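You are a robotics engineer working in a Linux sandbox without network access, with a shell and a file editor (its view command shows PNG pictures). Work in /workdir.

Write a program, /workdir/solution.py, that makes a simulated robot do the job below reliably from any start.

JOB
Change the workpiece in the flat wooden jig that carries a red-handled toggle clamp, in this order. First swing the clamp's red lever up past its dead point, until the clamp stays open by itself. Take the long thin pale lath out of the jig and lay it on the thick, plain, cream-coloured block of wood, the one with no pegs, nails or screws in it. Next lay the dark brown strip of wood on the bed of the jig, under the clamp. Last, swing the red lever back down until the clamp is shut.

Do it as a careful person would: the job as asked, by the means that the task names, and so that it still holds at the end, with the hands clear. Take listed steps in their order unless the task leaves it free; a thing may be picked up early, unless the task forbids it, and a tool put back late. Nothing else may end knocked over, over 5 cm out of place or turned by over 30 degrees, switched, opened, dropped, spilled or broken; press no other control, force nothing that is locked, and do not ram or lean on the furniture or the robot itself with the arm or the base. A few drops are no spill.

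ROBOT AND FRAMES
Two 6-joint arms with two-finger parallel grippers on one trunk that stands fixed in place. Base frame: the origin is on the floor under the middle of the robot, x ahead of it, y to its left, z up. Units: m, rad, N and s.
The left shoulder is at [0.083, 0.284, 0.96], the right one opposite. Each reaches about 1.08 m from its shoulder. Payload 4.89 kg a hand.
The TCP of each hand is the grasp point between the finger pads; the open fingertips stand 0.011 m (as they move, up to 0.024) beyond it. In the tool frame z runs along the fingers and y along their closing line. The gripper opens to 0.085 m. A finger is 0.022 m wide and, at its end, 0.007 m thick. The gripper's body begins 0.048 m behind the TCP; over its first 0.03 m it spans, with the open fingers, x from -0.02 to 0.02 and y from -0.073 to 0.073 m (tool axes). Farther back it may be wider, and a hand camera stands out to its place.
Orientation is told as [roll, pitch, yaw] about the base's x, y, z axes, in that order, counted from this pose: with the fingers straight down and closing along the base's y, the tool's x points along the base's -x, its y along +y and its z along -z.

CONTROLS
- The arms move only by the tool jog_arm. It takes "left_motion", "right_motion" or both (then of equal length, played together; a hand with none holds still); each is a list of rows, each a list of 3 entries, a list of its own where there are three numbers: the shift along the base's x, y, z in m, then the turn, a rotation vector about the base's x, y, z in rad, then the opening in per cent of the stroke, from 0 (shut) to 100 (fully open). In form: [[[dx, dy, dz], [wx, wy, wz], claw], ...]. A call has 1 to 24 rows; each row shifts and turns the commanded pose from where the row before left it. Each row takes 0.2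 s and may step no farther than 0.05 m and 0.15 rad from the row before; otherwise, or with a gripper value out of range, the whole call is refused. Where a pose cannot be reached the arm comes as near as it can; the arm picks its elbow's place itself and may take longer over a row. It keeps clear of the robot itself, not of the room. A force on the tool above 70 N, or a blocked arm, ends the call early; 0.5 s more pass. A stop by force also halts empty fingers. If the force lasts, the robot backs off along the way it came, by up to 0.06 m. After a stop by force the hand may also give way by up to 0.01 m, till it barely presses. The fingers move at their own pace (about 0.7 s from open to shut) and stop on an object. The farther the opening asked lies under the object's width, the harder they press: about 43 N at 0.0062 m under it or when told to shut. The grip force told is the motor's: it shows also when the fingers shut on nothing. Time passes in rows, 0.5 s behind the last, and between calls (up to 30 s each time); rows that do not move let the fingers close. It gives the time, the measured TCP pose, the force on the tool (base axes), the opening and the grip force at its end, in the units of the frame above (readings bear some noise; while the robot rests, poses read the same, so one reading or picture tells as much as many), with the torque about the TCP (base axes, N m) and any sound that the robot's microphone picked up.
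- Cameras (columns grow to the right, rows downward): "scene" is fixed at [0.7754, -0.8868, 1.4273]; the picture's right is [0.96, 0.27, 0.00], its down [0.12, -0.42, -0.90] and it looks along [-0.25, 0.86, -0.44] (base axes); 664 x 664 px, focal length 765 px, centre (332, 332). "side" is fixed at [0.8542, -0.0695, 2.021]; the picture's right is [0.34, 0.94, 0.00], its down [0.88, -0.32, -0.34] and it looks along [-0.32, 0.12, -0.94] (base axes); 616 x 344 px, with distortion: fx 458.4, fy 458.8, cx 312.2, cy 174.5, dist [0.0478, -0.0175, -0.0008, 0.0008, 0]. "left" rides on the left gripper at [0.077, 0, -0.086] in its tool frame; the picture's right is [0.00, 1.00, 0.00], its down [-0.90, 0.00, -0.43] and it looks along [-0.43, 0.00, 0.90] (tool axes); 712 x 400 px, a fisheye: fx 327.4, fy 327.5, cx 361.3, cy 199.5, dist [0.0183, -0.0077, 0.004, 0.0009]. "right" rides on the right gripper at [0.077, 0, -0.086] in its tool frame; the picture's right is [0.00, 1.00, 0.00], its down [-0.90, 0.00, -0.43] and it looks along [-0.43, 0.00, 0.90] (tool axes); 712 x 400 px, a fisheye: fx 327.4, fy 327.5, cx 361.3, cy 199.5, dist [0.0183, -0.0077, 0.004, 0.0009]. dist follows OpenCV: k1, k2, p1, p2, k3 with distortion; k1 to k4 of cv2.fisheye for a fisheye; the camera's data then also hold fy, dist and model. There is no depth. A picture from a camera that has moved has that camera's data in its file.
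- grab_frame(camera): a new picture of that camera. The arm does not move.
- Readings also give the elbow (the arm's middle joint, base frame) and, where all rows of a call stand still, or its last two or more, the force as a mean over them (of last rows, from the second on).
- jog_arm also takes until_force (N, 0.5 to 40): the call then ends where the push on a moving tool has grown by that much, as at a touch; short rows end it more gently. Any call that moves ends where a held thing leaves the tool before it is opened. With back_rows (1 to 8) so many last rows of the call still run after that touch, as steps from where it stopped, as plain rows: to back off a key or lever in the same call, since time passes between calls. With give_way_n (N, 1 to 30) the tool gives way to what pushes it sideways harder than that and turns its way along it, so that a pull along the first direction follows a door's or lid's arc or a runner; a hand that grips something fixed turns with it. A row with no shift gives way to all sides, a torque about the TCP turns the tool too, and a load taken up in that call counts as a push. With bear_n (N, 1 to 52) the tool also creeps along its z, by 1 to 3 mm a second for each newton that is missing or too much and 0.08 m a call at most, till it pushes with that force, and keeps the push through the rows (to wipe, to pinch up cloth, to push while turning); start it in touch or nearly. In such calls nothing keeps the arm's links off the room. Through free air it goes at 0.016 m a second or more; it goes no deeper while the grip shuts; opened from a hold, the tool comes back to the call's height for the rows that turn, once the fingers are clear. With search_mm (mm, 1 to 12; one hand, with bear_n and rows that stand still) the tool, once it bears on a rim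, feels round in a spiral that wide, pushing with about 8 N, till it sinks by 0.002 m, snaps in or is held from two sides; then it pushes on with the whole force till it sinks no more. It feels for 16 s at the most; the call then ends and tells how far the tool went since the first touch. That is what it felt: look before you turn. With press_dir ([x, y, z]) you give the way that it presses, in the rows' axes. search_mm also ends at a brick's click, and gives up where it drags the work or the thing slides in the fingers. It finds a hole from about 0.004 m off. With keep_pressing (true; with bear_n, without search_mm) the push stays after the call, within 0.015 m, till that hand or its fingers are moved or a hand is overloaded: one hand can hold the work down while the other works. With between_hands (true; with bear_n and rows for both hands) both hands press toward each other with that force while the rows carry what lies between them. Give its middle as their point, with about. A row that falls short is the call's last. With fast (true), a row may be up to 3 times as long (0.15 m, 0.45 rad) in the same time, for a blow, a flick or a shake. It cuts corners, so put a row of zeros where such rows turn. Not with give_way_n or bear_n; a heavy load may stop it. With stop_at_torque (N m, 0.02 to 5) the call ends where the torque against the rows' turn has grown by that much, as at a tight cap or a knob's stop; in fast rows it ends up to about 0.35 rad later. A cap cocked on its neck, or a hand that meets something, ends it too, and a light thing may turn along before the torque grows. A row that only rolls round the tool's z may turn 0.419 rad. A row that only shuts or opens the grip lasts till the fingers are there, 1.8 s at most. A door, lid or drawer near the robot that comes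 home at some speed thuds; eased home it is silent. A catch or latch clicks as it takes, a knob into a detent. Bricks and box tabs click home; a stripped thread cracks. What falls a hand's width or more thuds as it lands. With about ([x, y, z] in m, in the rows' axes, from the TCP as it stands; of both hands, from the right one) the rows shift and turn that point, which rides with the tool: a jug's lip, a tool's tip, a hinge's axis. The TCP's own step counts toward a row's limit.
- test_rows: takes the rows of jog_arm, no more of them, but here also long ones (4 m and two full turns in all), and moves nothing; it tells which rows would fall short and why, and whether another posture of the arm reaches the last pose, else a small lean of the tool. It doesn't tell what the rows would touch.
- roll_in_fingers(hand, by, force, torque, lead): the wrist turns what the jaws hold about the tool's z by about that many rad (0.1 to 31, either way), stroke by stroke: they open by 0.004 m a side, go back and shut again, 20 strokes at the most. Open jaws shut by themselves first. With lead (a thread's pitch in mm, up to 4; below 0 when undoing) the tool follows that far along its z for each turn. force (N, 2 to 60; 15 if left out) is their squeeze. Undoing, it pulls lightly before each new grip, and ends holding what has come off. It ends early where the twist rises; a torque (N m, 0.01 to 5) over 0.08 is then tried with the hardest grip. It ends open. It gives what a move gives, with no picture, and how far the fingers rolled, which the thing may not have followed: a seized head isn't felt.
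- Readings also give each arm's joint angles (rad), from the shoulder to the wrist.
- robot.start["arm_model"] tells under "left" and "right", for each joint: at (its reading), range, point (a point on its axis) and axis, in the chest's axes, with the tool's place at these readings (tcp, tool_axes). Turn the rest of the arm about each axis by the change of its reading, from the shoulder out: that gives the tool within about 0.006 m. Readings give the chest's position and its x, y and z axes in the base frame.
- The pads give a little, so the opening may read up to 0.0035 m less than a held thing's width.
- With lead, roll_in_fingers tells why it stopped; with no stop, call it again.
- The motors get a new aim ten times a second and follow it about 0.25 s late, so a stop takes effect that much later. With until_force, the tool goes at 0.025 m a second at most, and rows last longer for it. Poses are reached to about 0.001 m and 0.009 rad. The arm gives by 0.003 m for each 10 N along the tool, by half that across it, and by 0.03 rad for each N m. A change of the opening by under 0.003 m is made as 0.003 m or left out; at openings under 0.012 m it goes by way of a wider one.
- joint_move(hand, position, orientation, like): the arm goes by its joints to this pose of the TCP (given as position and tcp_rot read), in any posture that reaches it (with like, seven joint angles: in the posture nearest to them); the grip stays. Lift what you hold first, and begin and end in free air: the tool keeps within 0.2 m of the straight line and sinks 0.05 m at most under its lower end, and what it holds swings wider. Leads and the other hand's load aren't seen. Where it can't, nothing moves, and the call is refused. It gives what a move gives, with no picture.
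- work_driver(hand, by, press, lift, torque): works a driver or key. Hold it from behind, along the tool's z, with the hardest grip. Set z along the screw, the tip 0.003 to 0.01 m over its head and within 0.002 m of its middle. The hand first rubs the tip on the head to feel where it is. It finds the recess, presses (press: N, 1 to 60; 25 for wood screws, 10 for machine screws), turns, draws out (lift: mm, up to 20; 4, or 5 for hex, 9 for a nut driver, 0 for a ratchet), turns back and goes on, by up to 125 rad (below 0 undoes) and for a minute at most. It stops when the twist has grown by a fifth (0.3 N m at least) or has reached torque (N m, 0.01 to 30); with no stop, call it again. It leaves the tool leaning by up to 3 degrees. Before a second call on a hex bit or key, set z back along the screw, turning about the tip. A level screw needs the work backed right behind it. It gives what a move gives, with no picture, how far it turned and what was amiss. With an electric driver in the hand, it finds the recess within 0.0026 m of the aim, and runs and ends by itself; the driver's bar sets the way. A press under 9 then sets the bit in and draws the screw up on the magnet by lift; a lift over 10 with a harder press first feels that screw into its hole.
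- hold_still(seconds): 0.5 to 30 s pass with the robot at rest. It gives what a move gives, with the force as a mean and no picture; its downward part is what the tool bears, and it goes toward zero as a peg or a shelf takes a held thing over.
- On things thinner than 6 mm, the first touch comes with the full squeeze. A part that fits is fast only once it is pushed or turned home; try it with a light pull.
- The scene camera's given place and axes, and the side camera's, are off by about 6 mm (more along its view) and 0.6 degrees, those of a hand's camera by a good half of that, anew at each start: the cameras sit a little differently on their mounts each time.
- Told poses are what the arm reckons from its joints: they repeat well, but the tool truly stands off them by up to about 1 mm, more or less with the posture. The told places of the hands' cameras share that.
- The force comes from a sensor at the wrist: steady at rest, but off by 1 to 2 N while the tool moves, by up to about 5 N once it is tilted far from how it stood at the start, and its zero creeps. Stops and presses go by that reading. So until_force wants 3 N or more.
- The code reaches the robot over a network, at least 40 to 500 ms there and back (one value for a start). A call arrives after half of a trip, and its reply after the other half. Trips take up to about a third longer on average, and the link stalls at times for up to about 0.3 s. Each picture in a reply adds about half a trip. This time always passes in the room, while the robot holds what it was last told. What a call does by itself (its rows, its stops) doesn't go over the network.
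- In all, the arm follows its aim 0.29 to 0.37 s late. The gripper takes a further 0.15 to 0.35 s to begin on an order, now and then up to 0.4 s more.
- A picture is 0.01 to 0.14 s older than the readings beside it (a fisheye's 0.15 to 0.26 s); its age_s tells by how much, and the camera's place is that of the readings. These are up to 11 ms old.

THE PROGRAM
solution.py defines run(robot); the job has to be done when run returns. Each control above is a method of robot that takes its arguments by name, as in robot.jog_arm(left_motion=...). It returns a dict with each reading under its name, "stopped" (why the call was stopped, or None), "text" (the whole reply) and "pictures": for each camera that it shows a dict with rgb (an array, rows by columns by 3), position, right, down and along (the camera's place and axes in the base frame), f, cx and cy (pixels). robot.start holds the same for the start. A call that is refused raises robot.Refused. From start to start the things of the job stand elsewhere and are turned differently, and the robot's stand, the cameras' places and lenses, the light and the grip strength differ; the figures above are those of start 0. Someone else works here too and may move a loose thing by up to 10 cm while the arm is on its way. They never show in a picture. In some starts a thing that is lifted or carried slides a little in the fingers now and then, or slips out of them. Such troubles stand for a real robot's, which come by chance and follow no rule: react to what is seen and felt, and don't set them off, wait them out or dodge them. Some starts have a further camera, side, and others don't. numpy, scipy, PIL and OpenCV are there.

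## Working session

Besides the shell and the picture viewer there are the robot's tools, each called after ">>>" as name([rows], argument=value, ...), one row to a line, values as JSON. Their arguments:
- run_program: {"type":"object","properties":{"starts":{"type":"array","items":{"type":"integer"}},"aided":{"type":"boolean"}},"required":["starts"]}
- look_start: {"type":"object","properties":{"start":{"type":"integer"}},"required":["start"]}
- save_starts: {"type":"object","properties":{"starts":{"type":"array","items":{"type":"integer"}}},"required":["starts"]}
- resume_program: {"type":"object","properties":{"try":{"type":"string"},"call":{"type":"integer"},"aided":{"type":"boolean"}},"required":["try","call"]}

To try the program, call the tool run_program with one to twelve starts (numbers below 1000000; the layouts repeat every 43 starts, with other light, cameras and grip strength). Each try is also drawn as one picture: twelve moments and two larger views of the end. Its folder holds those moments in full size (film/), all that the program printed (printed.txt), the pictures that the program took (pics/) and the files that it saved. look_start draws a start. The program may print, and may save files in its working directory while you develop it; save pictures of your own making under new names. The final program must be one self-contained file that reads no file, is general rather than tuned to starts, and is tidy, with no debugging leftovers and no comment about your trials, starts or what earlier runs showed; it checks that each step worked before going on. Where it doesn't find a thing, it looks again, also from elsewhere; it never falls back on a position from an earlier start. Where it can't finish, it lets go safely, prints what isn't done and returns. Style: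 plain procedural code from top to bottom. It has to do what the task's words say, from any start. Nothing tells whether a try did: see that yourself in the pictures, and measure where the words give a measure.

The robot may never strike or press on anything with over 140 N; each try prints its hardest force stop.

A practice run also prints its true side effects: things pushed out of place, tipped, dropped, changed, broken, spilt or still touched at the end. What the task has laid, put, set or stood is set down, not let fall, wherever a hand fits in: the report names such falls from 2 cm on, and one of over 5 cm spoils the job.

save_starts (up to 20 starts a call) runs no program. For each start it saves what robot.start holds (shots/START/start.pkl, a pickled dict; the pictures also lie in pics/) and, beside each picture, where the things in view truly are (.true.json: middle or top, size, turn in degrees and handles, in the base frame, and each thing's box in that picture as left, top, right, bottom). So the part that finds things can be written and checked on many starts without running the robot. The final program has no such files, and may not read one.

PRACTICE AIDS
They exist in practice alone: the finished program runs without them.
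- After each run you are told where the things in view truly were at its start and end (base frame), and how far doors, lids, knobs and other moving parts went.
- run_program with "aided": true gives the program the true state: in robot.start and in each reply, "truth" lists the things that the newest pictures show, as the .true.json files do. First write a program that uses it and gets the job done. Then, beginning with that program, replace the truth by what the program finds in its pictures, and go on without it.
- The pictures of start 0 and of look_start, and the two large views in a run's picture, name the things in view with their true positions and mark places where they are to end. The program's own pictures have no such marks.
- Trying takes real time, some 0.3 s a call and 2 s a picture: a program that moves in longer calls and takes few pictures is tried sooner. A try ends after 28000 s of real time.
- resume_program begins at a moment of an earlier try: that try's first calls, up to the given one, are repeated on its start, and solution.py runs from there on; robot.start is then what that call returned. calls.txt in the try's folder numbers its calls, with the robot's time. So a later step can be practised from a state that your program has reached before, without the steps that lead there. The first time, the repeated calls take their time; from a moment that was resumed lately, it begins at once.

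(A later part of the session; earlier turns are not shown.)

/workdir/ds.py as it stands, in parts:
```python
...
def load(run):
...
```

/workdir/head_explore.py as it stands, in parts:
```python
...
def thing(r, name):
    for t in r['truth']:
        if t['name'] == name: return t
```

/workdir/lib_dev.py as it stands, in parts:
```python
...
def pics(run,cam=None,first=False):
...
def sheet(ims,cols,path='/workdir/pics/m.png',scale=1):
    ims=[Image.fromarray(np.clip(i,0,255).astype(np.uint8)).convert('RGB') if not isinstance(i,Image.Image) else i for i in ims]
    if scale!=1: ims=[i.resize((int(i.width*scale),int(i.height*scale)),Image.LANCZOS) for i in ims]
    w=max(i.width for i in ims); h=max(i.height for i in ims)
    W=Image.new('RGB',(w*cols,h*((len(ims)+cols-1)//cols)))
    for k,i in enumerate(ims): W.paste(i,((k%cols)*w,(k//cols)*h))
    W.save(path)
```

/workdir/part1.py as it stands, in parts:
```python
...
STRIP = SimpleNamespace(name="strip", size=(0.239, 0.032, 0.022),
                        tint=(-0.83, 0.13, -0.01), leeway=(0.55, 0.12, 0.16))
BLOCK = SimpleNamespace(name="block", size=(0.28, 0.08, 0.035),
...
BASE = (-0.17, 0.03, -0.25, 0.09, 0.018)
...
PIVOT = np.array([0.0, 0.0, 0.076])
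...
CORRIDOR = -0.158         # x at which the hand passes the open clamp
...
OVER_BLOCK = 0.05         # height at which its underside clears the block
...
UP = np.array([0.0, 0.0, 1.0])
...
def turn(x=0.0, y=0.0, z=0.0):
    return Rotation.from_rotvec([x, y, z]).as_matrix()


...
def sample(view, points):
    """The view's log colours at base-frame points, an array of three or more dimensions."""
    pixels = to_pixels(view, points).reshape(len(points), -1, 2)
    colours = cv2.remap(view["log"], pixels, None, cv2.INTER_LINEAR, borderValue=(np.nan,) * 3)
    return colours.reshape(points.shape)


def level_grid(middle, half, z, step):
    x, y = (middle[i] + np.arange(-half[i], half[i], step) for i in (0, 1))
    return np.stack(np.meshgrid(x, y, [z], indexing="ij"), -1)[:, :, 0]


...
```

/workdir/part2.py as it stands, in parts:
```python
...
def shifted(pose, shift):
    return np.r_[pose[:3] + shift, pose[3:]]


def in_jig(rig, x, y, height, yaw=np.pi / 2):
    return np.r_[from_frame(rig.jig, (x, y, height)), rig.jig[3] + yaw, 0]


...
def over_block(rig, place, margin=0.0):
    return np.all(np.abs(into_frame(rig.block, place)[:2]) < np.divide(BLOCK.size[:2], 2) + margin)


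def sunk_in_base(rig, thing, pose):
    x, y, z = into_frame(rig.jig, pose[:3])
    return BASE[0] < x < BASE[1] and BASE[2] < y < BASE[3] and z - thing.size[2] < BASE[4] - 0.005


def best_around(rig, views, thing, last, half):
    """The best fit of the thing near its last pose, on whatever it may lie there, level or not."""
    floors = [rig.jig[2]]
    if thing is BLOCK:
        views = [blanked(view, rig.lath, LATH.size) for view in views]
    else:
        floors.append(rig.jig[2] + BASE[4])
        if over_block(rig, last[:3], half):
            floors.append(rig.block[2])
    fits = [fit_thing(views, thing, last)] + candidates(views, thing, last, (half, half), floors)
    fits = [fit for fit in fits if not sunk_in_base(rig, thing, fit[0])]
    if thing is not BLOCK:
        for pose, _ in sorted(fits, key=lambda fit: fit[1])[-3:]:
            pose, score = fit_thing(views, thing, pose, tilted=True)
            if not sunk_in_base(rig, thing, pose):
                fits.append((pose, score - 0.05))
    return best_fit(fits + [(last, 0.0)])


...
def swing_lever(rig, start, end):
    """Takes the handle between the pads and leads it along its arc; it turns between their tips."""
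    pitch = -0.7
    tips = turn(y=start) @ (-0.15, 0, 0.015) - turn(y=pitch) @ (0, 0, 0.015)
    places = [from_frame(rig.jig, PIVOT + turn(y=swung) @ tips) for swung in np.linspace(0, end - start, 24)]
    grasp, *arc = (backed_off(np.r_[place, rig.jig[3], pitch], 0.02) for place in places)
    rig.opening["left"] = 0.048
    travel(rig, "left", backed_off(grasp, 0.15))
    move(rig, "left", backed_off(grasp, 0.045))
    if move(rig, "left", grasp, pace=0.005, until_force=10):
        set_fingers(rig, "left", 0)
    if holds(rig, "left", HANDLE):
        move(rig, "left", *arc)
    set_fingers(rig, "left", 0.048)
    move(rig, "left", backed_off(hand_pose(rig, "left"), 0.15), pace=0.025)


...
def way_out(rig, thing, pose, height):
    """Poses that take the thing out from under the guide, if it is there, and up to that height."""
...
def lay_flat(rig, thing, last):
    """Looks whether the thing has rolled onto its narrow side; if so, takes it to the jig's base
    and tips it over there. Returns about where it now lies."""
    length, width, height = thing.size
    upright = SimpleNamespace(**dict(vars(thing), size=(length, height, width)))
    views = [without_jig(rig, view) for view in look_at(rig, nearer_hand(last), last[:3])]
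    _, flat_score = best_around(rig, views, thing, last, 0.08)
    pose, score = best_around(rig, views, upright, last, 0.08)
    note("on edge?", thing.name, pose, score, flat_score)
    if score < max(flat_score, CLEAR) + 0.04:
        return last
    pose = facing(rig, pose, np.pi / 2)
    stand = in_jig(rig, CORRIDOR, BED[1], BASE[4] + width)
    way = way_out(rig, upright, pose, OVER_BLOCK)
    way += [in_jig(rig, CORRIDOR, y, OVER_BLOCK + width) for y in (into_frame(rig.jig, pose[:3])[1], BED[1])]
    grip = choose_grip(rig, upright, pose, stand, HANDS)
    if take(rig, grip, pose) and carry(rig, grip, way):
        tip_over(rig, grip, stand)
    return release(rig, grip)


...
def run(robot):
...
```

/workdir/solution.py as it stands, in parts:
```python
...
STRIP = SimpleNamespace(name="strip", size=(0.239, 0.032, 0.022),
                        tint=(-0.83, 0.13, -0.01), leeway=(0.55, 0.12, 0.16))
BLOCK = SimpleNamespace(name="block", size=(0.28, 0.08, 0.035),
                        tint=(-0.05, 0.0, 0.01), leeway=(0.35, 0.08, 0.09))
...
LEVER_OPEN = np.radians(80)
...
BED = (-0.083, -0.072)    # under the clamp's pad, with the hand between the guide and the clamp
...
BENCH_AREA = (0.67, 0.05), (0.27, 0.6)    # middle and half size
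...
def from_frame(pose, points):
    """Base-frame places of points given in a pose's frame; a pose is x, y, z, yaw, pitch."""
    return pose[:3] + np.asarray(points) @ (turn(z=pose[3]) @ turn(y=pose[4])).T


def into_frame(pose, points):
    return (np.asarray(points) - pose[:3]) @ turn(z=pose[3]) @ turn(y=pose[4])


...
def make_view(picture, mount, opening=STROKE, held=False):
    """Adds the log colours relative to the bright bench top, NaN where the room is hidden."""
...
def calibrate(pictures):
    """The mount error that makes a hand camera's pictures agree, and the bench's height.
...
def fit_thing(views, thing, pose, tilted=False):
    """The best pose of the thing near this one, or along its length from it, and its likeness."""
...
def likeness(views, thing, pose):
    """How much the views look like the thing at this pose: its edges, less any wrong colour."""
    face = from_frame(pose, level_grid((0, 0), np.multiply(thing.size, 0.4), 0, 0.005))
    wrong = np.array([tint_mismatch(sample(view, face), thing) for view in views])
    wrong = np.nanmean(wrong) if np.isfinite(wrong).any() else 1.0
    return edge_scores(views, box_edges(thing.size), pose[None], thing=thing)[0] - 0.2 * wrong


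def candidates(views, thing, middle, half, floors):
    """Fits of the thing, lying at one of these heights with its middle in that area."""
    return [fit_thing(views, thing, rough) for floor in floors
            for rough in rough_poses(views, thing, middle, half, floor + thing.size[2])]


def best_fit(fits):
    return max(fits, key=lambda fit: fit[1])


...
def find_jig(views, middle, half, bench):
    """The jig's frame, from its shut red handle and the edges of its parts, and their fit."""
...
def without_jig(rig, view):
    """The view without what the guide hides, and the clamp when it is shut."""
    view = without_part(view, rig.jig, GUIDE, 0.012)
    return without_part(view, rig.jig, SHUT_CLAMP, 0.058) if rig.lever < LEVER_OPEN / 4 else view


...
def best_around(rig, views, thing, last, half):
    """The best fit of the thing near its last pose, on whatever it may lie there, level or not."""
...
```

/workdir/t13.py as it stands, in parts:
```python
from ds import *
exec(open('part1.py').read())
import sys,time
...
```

```bash
cd /workdir && cat > t21.py <<'E'
from lib_dev import pics, sheet
import solution as S
from solution import *
P={p['name']:p for p in pics('027_start36')}
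L=[P[n+'_left'] for n in ('003','006','008','011','013')]; R=[P[n+'_right'] for n in ('017','019','022','024','027')]
ml,bl=calibrate(L); mr,br=calibrate(R); bench=(bl+br)/2
mount={'left':ml,'right':mr}
V=lambda n: make_view(P[n],mount[n[4:]])
jig,fit=find_jig([make_view(p,ml) for p in L]+[V('031_left'),V('034_left')],np.array([0.776,0.1]),(0.2,0.2),bench)
print(jig,fit)
rig=SimpleNamespace(jig=jig,lever=0.0,block=np.array([0.5444,-0.2446,0.9147,1.6756,0]))
last=np.array([0.6932,0.028,0.9197,1.564,0])
for pair,lever in ((('107_left','109_left'),LEVER_OPEN),(('123_left','125_left'),0),(('149_left','151_left'),LEVER_OPEN),(('155_right','158_right'),LEVER_OPEN),(('172_left','174_left'),0)):
    rig.lever=lever
    views=[without_jig(rig,V(n)) for n in pair]
    pose,score=best_around(rig,views,STRIP,last,0.13)
    p2,s2=fit_thing(views,STRIP,last)
    print(pair,np.round(into_frame(jig,pose[:3]),4),np.round(pose[3:],3),round(score,3),'| from last',np.round(into_frame(jig,p2[:3]),4),round(s2,3),round(likeness(views,STRIP,last),3))
sheet([P[n]['rgb'] for n in ('123_left','125_left','172_left','174_left')],2)
E
python3 t21.py
```

```text
[0.77675527 0.1006551  0.8792565  0.0050171  0.        ] 0.626735339982853
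('107_left', '109_left') [-0.0833 -0.0722  0.0404] [1.581 0.   ] 0.323 | from last [-0.0833 -0.0722  0.0404] 0.323 0.316
('123_left', '125_left') [-0.2009 -0.3229  0.0341] [1.697 0.04 ] 0.287 | from last [-0.0833 -0.0728  0.0404] 0.252 0.247
('149_left', '151_left') [-0.0853 -0.0731  0.04  ] [1.555 0.   ] 0.382 | from last [-0.086  -0.0737  0.0404] 0.38 0.347
('155_right', '158_right') [-0.0847 -0.0718  0.04  ] [1.589 0.   ] 0.353 | from last [-0.0863 -0.0722  0.0404] 0.351 0.255
('172_left', '174_left') [-0.204  -0.2826  0.0616] [1.682 0.087] 0.33 | from last [-0.0833 -0.0722  0.0404] 0.261 0.254
```

View /workdir/pics/m.png

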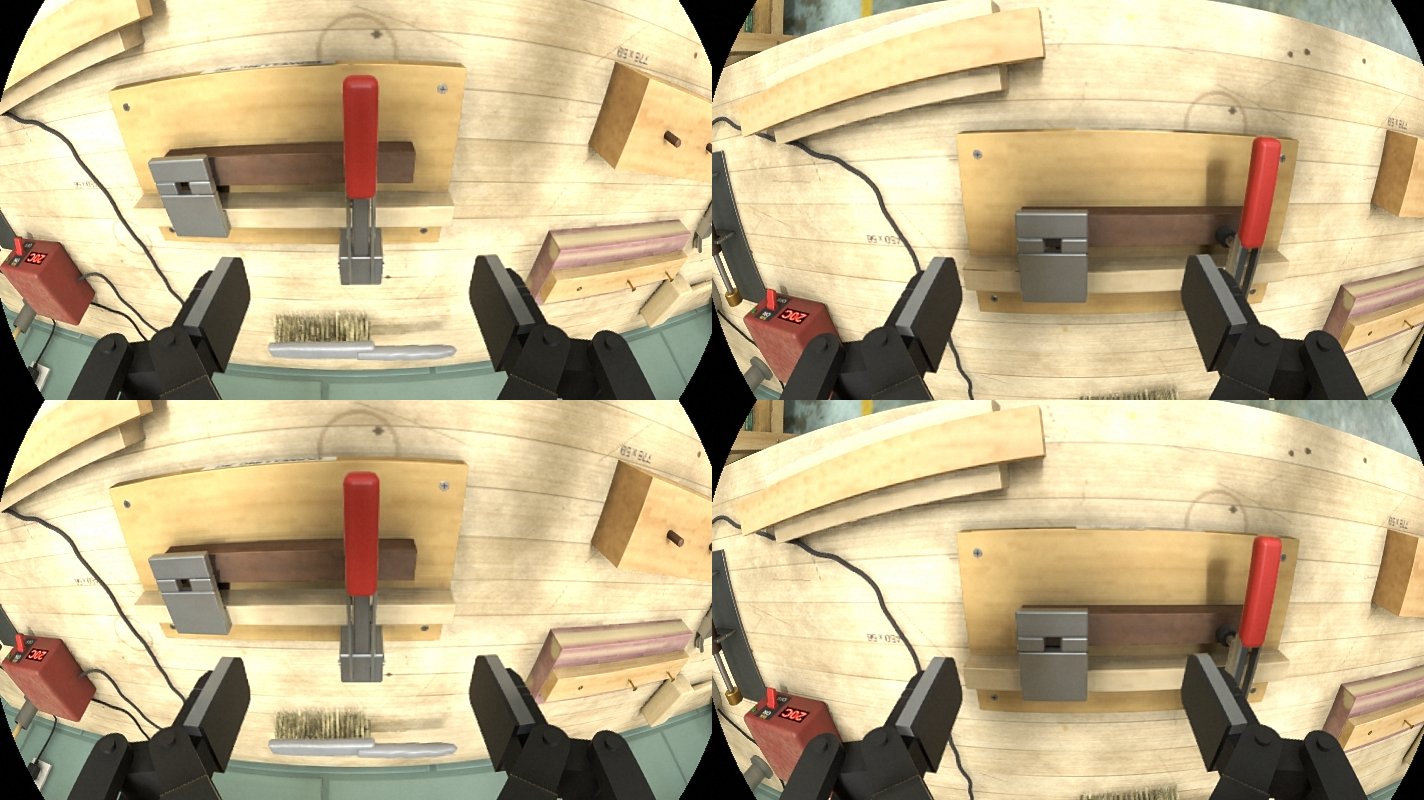

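```bash
cd /workdir && nproc && cat > t22.py <<'E'
# cache the final look at the clamped strip of each finished run
import glob, os, pickle, sys
from multiprocessing import Pool
from lib_dev import pics
from solution import *
def job(run):
    try:
        P=pics(run)
        L,R=P[:5],P[5:10]
        ml,bl=calibrate(L); mr,br=calibrate(R); bench=(bl+br)/2
        left=[make_view(p,ml) for p in L]; right=[make_view(p,mr) for p in R]
        jig,fit=find_jig(left+[make_view(p,ml) for p in P[10:12]],*BENCH_AREA,bench)
        block,_=best_fit(candidates(left+right,BLOCK,*BENCH_AREA,[bench]))
        bed=from_frame(jig,(*BED,0.04))
        out=[]
        for a,b in zip(P[13:],P[14:]):
            if a['name'][4:]!=b['name'][4:]: continue
            ok=all(np.linalg.norm((p['position']-bed)[:2]-(0,s*0.07))<0.125 and abs(p['position'][1]-bed[1]-s*0.07)<0.02 and abs(p['right'][1])>0.99 for p,s in ((a,1),(b,-1)))
            if ok:
                m=ml if a['name'].endswith('left') else mr
                out.append((a,b,m))
        return run,dict(jig=jig,block=block,looks=out)
    except Exception as e:
        return run,None
runs=[os.path.basename(r) for r in sorted(glob.glob('runs/0*')) if os.path.basename(r)[:3] in ('012','016','026','027','028')]
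with Pool(4) as p: D={r:d for r,d in p.map(job,runs) if d}
pickle.dump(D,open('final.pkl','wb'))
print(len(D),[(r[-6:],len(d['looks'])) for r,d in D.items()])
E
time python3 t22.py
```

```text
2
48 [('tart27', 0), ('tart28', 0), ('tart29', 0), ('tart31', 0), ('tart48', 0), ('tart54', 0), ('tart56', 0), ('tart58', 0), ('tart88', 0), ('tart94', 0), ('tart96', 0), ('art133', 0), ('art135', 0), ('art145', 0), ('art159', 0), ('art177', 0), ('art187', 0), ('tart30', 0), ('tart49', 0), ('tart71', 0), ('tart88', 0), ('tart99', 0), ('art215', 0), ('art216', 0), ('art217', 0), ('art218', 0), ('art219', 0), ('art221', 0), ('art222', 0), ('art224', 0), ('art225', 0), ('art226', 0), ('art238', 0), ('art241', 0), ('tart32', 0), ('tart33', 0), ('tart34', 0), ('tart35', 0), ('tart36', 0), ('tart37', 0), ('tart38', 0), ('tart39', 0), ('tart40', 0), ('tart41', 0), ('tart42', 0), ('tart32', 0), ('tart34', 0), ('tart36', 0)]
real	4m2.939s
user	7m33.242s
sys	0m16.398s
```

```bash
cd /workdir && cat > t22b.py <<'E'
import pickle
from multiprocessing import Pool
from lib_dev import pics
from solution import *
D=pickle.load(open('final.pkl','rb'))
def job(run):
    d=D[run]; P=pics(run)
    m={'left':calibrate(P[:5])[0],'right':calibrate(P[5:10])[0]}
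    bed=from_frame(d['jig'],(*BED,0.04)); out=[]
    for a,b in zip(P[13:],P[14:]):
        if a['name'][4:]!=b['name'][4:]: continue
        if all(abs(p['position'][0]-bed[0]+dx)<0.03 and abs(p['position'][1]-bed[1]-s*0.07)<0.018 and abs(p['right'][1])>0.99 for p,s,dx in ((a,1,0.15),(b,-1,0.13))):
            out.append((a,b,m[a['name'][4:]]))
    return run,dict(d,looks=out)
with Pool(2) as p: D=dict(p.map(job,list(D)))
pickle.dump(D,open('final.pkl','wb'))
print([(r[-3:],[l[0]['name'][:5] for l in d['looks']]) for r,d in D.items()])
E
time python3 t22b.py
```

```text
[('t27', ['049_l', '107_l', '122_l']), ('t28', ['050_l', '127_l', '142_l']), ('t29', ['049_l', '113_l', '129_l']), ('t31', ['051_l', '110_l', '125_l']), ('t48', ['049_l', '118_l', '133_l']), ('t54', ['052_l', '123_l', '138_l']), ('t56', ['066_l', '082_l', '102_l', '129_l', '181_l', '196_l']), ('t58', ['050_l', '109_l', '124_l']), ('t88', ['050_l']), ('t94', ['049_l', '108_l', '123_l']), ('t96', ['049_l', '107_l', '122_l']), ('133', ['049_l', '117_l', '132_l']), ('135', ['050_l', '108_l', '123_l']), ('145', ['049_l', '107_l', '122_l']), ('159', ['049_l', '108_l', '124_l']), ('177', ['050_l', '110_l', '126_l']), ('187', ['050_l', '090_l', '122_l', '186_l', '201_l']), ('t30', ['052_l', '111_l', '127_l']), ('t49', ['049_l', '107_l', '122_l']), ('t71', ['049_l', '110_l', '126_l']), ('t88', ['050_l', '123_l', '138_l']), ('t99', ['050_l', '110_l', '126_l']), ('215', ['050_l', '116_l', '131_l']), ('216', ['049_l', '109_l', '125_l']), ('217', ['049_l', '127_l', '142_l']), ('218', ['049_l', '129_l', '144_l']), ('219', ['049_l', '110_l', '126_l']), ('221', ['051_l', '110_l', '125_l']), ('222', ['049_l', '106_l', '122_l']), ('224', ['050_l', '108_l', '124_l']), ('225', ['049_l', '124_l', '139_l']), ('226', ['050_l',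 '108_l', '123_l']), ('238', ['049_l', '125_l', '140_l']), ('241', ['050_l', '109_l', '125_l']), ('t32', ['049_l', '075_l', '080_l', '137_l', '152_l']), ('t33', ['050_l', '111_l', '126_l']), ('t34', ['049_l', '080_l', '134_l', '149_l']), ('t35', ['049_l', '106_l', '122_l']), ('t36', ['049_l', '107_l', '123_l', '172_l']), ('t37', ['052_l', '112_l', '127_l']), ('t38', ['050_l', '109_l', '124_l']), ('t39', ['050_l', '108_l', '123_l']), ('t40', ['050_l', '109_l', '124_l']), ('t41', ['050_l', '108_l', '124_l']), ('t42', ['052_l', '112_l', '127_l']), ('t32', ['049_l', '131_l', '146_l']), ('t34', ['049_l', '080_l', '134_l', '149_l']), ('t36', ['049_l', '107_l', '123_l'])]
real	1m26.714s
user	2m42.094s
sys	0m7.263s
```

```bash
cd /workdir && cat > t23.py <<'E'
import pickle, sys, importlib
from multiprocessing import Pool
S=importlib.import_module(sys.argv[1]); globals().update(vars(S))
D=pickle.load(open('final.pkl','rb'))
def job(run):
    d=D[run]
    if len(d['looks'])<3: return ''
    rig=SimpleNamespace(jig=d['jig'],block=d['block'],lath=shifted(d['block'],0.02*UP),lever=0.0)
    last=in_jig(rig,*BED,0.04); txt=run[:3]+'_'+run[9:].ljust(3)
    for (a,b,m),lever in ((d['looks'][1 if run=='027_start36' else -2],LEVER_OPEN),(d['looks'][-1],0.0)):
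        rig.lever=lever
        views=[without_jig(rig,make_view(p,m)) for p in (a,b)]
        true,s=fit_thing(views,STRIP,last)
        fits=candidates(views,STRIP,last,(0.13,0.13),[rig.jig[2],rig.jig[2]+BASE[4]])
        pose,score=best_around(rig,views,STRIP,last,0.13)
        face=from_frame(true,level_grid((0,0),np.multiply(STRIP.size,0.4),0,0.005))
        c=np.nanmedian(np.array([sample(v,face) for v in views]).reshape(-1,3),0)
        off=np.linalg.norm(pose[:3]-true[:3])
        txt+=' | %.2f best %.2f%s'%(s,score,' OFF %.3f'%off if off>0.01 else '')
    return txt+' tint %.2f %.2f %.2f'%(c.mean(),c[0]-c[1],c[1]-c[2])
if True:
    with Pool(2) as p: print('\n'.join(t for t in p.map(job,list(D)) if t))
E
sed -i 's/globals().update(vars(S))/globals().update({k:v for k,v in vars(S).items() if not k.startswith("__")})/' t23.py; time python3 t23.py final_v1 2>&1 | tee t23_v1.txt
```

```text
012_27  | 0.38 best 0.38 | 0.34 best 0.34 tint -0.91 0.14 0.02
012_28  | 0.36 best 0.36 | 0.34 best 0.34 tint -0.93 0.16 0.02
012_29  | 0.36 best 0.36 | 0.32 best 0.32 tint -0.99 0.15 0.02
012_31  | 0.40 best 0.40 | 0.36 best 0.36 tint -0.89 0.15 0.02
012_48  | 0.41 best 0.41 | 0.38 best 0.38 tint -0.95 0.14 0.02
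012_54  | 0.40 best 0.40 | 0.34 best 0.34 tint -0.93 0.15 0.03
012_56  | 0.37 best 0.37 | 0.34 best 0.34 tint -0.92 0.14 0.01
012_58  | 0.38 best 0.38 | 0.33 best 0.33 tint -0.93 0.17 0.04
012_94  | 0.36 best 0.36 | 0.31 best 0.31 tint -0.98 0.16 0.01
012_96  | 0.37 best 0.37 | 0.33 best 0.33 tint -0.94 0.15 0.03
016_133 | 0.37 best 0.37 | 0.34 best 0.34 tint -0.94 0.16 0.02
016_135 | 0.38 best 0.38 | 0.35 best 0.35 tint -0.91 0.15 0.03
016_145 | 0.40 best 0.40 | 0.34 best 0.34 tint -0.95 0.14 0.02
016_159 | 0.36 best 0.36 | 0.31 best 0.31 tint -0.96 0.18 0.02
016_177 | 0.42 best 0.42 | 0.35 best 0.35 tint -0.92 0.15 0.03
016_187 | 0.39 best 0.39 | 0.35 best 0.35 tint -0.95 0.13 0.02
016_30  | 0.39 best 0.39 | 0.34 best 0.34 tint -0.93 0.14 0.02
016_49  | 0.39 best 0.39 | 0.34 best 0.34 tint -0.93 0.14 0.01
016_71  | 0.36 best 0.36 | 0.34 best 0.34 tint -0.94 0.15 0.02
016_88  | 0.37 best 0.37 | 0.32 best 0.32 tint -0.95 0.16 0.04
016_99  | 0.37 best 0.37 | 0.34 best 0.34 tint -0.94 0.13 0.02
026_215 | 0.37 best 0.37 | 0.34 best 0.34 tint -0.97 0.15 0.02
026_216 | 0.34 best 0.34 | 0.32 best 0.32 tint -0.94 0.17 0.03
026_217 | 0.41 best 0.41 | 0.35 best 0.35 tint -0.91 0.15 0.03
026_218 | 0.37 best 0.37 | 0.34 best 0.34 tint -0.99 0.15 0.02
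026_219 | 0.39 best 0.39 | 0.35 best 0.35 tint -0.92 0.15 0.01
026_221 | 0.38 best 0.38 | 0.34 best 0.34 tint -0.91 0.15 0.03
026_222 | 0.35 best 0.35 | 0.33 best 0.33 tint -0.95 0.14 0.02
026_224 | 0.39 best 0.39 | 0.34 best 0.34 tint -0.95 0.15 0.02
026_225 | 0.39 best 0.39 | 0.34 best 0.34 tint -0.92 0.14 0.02
026_226 | 0.41 best 0.41 | 0.35 best 0.36 tint -0.89 0.14 0.02
026_238 | 0.40 best 0.40 | 0.34 best 0.34 tint -0.98 0.15 0.02
026_241 | 0.42 best 0.42 | 0.35 best 0.35 tint -0.92 0.15 0.02
027_32  | 0.38 best 0.38 | 0.32 best 0.32 tint -0.92 0.15 0.03
027_33  | 0.38 best 0.38 | 0.34 best 0.34 tint -0.93 0.15 0.02
027_34  | 0.37 best 0.37 | 0.35 best 0.35 tint -0.90 0.14 0.01
027_35  | 0.38 best 0.38 | 0.34 best 0.34 tint -0.91 0.15 0.02
027_36  | 0.32 best 0.32 | 0.26 best 0.33 OFF 0.243 tint -0.87 0.22 0.02
027_37  | 0.40 best 0.40 | 0.34 best 0.34 tint -0.92 0.15 0.03
027_38  | 0.41 best 0.41 | 0.36 best 0.36 tint -0.90 0.13 0.02
027_39  | 0.38 best 0.38 | 0.34 best 0.34 tint -0.94 0.14 0.01
027_40  | 0.39 best 0.39 | 0.35 best 0.35 tint -0.93 0.15 0.03
027_41  | 0.38 best 0.38 | 0.39 best 0.39 tint -0.97 0.14 0.02
027_42  | 0.39 best 0.39 | 0.35 best 0.35 tint -0.89 0.15 0.02
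028_32  | 0.37 best 0.37 | 0.32 best 0.32 tint -0.92 0.16 0.03
028_34  | 0.36 best 0.36 | 0.35 best 0.35 tint -0.90 0.13 0.01
028_36  | 0.32 best 0.33 | 0.26 best 0.31 OFF 0.276 tint -0.87 0.22 0.02
real	2m23.050s
user	4m35.284s
sys	0m2.709s
```

```bash
cd /workdir && cp part1.py part1_v4.py && cp part2.py part2_v4.py && python3 - <<'E'
s=open('part1.py').read()
old='tint=(-0.83, 0.13, -0.01), leeway=(0.55, 0.12, 0.16))'
assert old in s
open('part1.py','w').write(s.replace(old,'tint=(-0.86, 0.15, 0.0), leeway=(0.55, 0.14, 0.16))'))
s=open('part2.py').read()
a=s.index('def sunk_in_base('); b=s.index('def best_around(')
s=s[:a]+'''def has_room(rig, thing, pose):
    """Whether the thing can lie there: not sunk in the jig's base, nor the strip where the block is."""
    x, y, z = into_frame(rig.jig, pose[:3])
    sunk = BASE[0] < x < BASE[1] and BASE[2] < y < BASE[3] and z - thing.size[2] < BASE[4] - 0.005
    return not sunk and not (thing.name == STRIP.name and over_block(rig, pose[:3], 0.01))


'''+s[b:]
s=s.replace('if not sunk_in_base(rig, thing, fit[0])','if has_room(rig, thing, fit[0])').replace('if not sunk_in_base(rig, thing, pose):','if has_room(rig, thing, pose):')
assert 'sunk_in_base' not in s
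s=s.replace('''    places = [from_frame(rig.jig, PIVOT + turn(y=swung) @ tips) for swung in np.linspace(0, end - start, 24)]
''','''    places = [from_frame(rig.jig, PIVOT + turn(y=swung) @ tips)
              for swung in np.linspace(0, end - start, 24)]
''')
s=s.replace('''    way = way_out(rig, upright, pose, OVER_BLOCK)
    way += [in_jig(rig, CORRIDOR, y, OVER_BLOCK + width) for y in (into_frame(rig.jig, pose[:3])[1], BED[1])]
''','''    way = way_out(rig, upright, pose, OVER_BLOCK)
    way += [in_jig(rig, CORRIDOR, y, OVER_BLOCK + width)
            for y in (into_frame(rig.jig, pose[:3])[1], BED[1])]
''')
open('part2.py','w').write(s)
E
cat part1.py part2.py | grep -v '^ *note(' > final_v2.py; diff final_v1.py final_v2.py; time python3 t23.py final_v2 > t23_v2.txt; grep '_36 \|OFF' t23_v2.txt; awk '{print $7}' t23_v2.txt | sort | uniq -c | tr '\n' ' '
```

```text
15c15
<                         tint=(-0.83, 0.13, -0.01), leeway=(0.55, 0.12, 0.16))
---
>                         tint=(-0.86, 0.15, 0.0), leeway=(0.55, 0.14, 0.16))
593c593,594
< def sunk_in_base(rig, thing, pose):
---
> def has_room(rig, thing, pose):
>     """Whether the thing can lie there: not sunk in the jig's base, nor the strip where the block is."""
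595c596,597
<     return BASE[0] < x < BASE[1] and BASE[2] < y < BASE[3] and z - thing.size[2] < BASE[4] - 0.005
---
>     sunk = BASE[0] < x < BASE[1] and BASE[2] < y < BASE[3] and z - thing.size[2] < BASE[4] - 0.005
>     return not sunk and not (thing.name == STRIP.name and over_block(rig, pose[:3], 0.01))
608c610
<     fits = [fit for fit in fits if not sunk_in_base(rig, thing, fit[0])]
---
>     fits = [fit for fit in fits if has_room(rig, thing, fit[0])]
612c614
<             if not sunk_in_base(rig, thing, pose):
---
>             if has_room(rig, thing, pose):
664c666,667
<     places = [from_frame(rig.jig, PIVOT + turn(y=swung) @ tips) for swung in np.linspace(0, end - start, 24)]
---
>     places = [from_frame(rig.jig, PIVOT + turn(y=swung) @ tips)
>               for swung in np.linspace(0, end - start, 24)]
807c810,811
<     way += [in_jig(rig, CORRIDOR, y, OVER_BLOCK + width) for y in (into_frame(rig.jig, pose[:3])[1], BED[1])]
---
>     way += [in_jig(rig, CORRIDOR, y, OVER_BLOCK + width)
>             for y in (into_frame(rig.jig, pose[:3])[1], BED[1])]
027_36  | 0.38 best 0.38 | 0.32 best 0.32 tint -0.87 0.22 0.02
028_36  | 0.38 best 0.38 | 0.31 best 0.31 tint -0.87 0.22 0.02
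      1 0.31       1 0.32       5 0.34      15 0.35      18 0.36       5 0.37       1 0.41       1 0.42 
real	2m8.094s
user	4m6.763s
sys	0m2.296s
```

```bash
cd /workdir && cat > t24.py <<'E'
# the first search for the strip over the whole bench: best fit against the best fit elsewhere, old and new colour
import pickle, re
from multiprocessing import Pool
from lib_dev import pics
import final_v1 as A
from final_v2 import *
D=pickle.load(open('final.pkl','rb'))
def job(run):
    d=D[run]; P=pics(run); m=d['looks'][0][2]
    views=[make_view(p,m) for p in P[:5]+P[10:12]]; txt=run[:3]+'_'+run[9:].ljust(3)
    for thing in (A.STRIP,STRIP):
        fits=sorted(candidates(views,thing,*BENCH_AREA,[d['jig'][2]]),key=lambda f:-f[1])
        other=[f[1] for f in fits if np.linalg.norm(f[0][:2]-fits[0][0][:2])>0.05]
        txt+=' | %s %.2f other %.2f'%(np.round(fits[0][0][:2],3),fits[0][1],max(other+[0]))
    return txt
with Pool(2) as p: print('\n'.join(p.map(job,[r for r in D if r[:3] in ('027','012') and D[r]['looks'] and D[r]['looks'][0][0]['name'].endswith('left')])))
E
time python3 t24.py
```

```text
012_27  | [0.517 0.223] 0.58 other 0.00 | [0.517 0.223] 0.53 other 0.00
012_28  | [0.693 0.371] 0.64 other 0.00 | [0.693 0.371] 0.64 other 0.00
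012_29  | [0.62  0.238] 0.63 other 0.00 | [0.619 0.239] 0.61 other 0.00
012_31  | [0.513 0.441] 0.47 other 0.00 | [0.514 0.441] 0.43 other 0.00
012_48  | [0.582 0.33 ] 0.63 other 0.00 | [0.582 0.33 ] 0.60 other 0.00
012_54  | [0.504 0.074] 0.53 other 0.00 | [0.504 0.074] 0.49 other 0.00
012_56  | [0.559 0.298] 0.68 other 0.00 | [0.559 0.298] 0.65 other 0.00
012_58  | [0.549 0.475] 0.58 other 0.00 | [0.55  0.475] 0.55 other 0.00
012_88  | [0.667 0.262] 0.64 other 0.00 | [0.666 0.262] 0.65 other 0.00
012_94  | [0.541 0.312] 0.66 other 0.00 | [0.541 0.312] 0.63 other 0.00
012_96  | [0.544 0.275] 0.62 other 0.00 | [0.544 0.275] 0.58 other 0.00
027_32  | [0.735 0.346] 0.66 other 0.00 | [0.735 0.346] 0.68 other 0.00
027_33  | [0.645 0.341] 0.73 other 0.00 | [0.645 0.341] 0.72 other 0.00
027_34  | [0.608 0.329] 0.66 other 0.00 | [0.608 0.329] 0.63 other 0.00
027_35  | [0.539 0.273] 0.64 other 0.00 | [0.541 0.273] 0.60 other 0.00
027_36  | [0.557 0.093] 0.50 other 0.00 | [0.557 0.093] 0.52 other 0.00
027_37  | [0.719 0.313] 0.64 other 0.00 | [0.718 0.314] 0.67 other 0.00
027_38  | [0.52  0.403] 0.65 other 0.00 | [0.52  0.403] 0.61 other 0.00
027_39  | [0.596 0.188] 0.63 other 0.00 | [0.596 0.188] 0.59 other 0.00
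027_40  | [0.524 0.285] 0.61 other 0.00 | [0.524 0.285] 0.56 other 0.00
027_41  | [0.562 0.198] 0.62 other 0.00 | [0.562 0.198] 0.59 other 0.00
027_42  | [0.721 0.283] 0.69 other 0.00 | [0.721 0.283] 0.71 other 0.00
real	0m51.453s
user	1m30.968s
sys	0m3.049s
```

```bash
cd /workdir && cp final_v2.py solution.py && python3 -c "import solution" && grep -c 'note(\|truth' solution.py
```

```text
0
```

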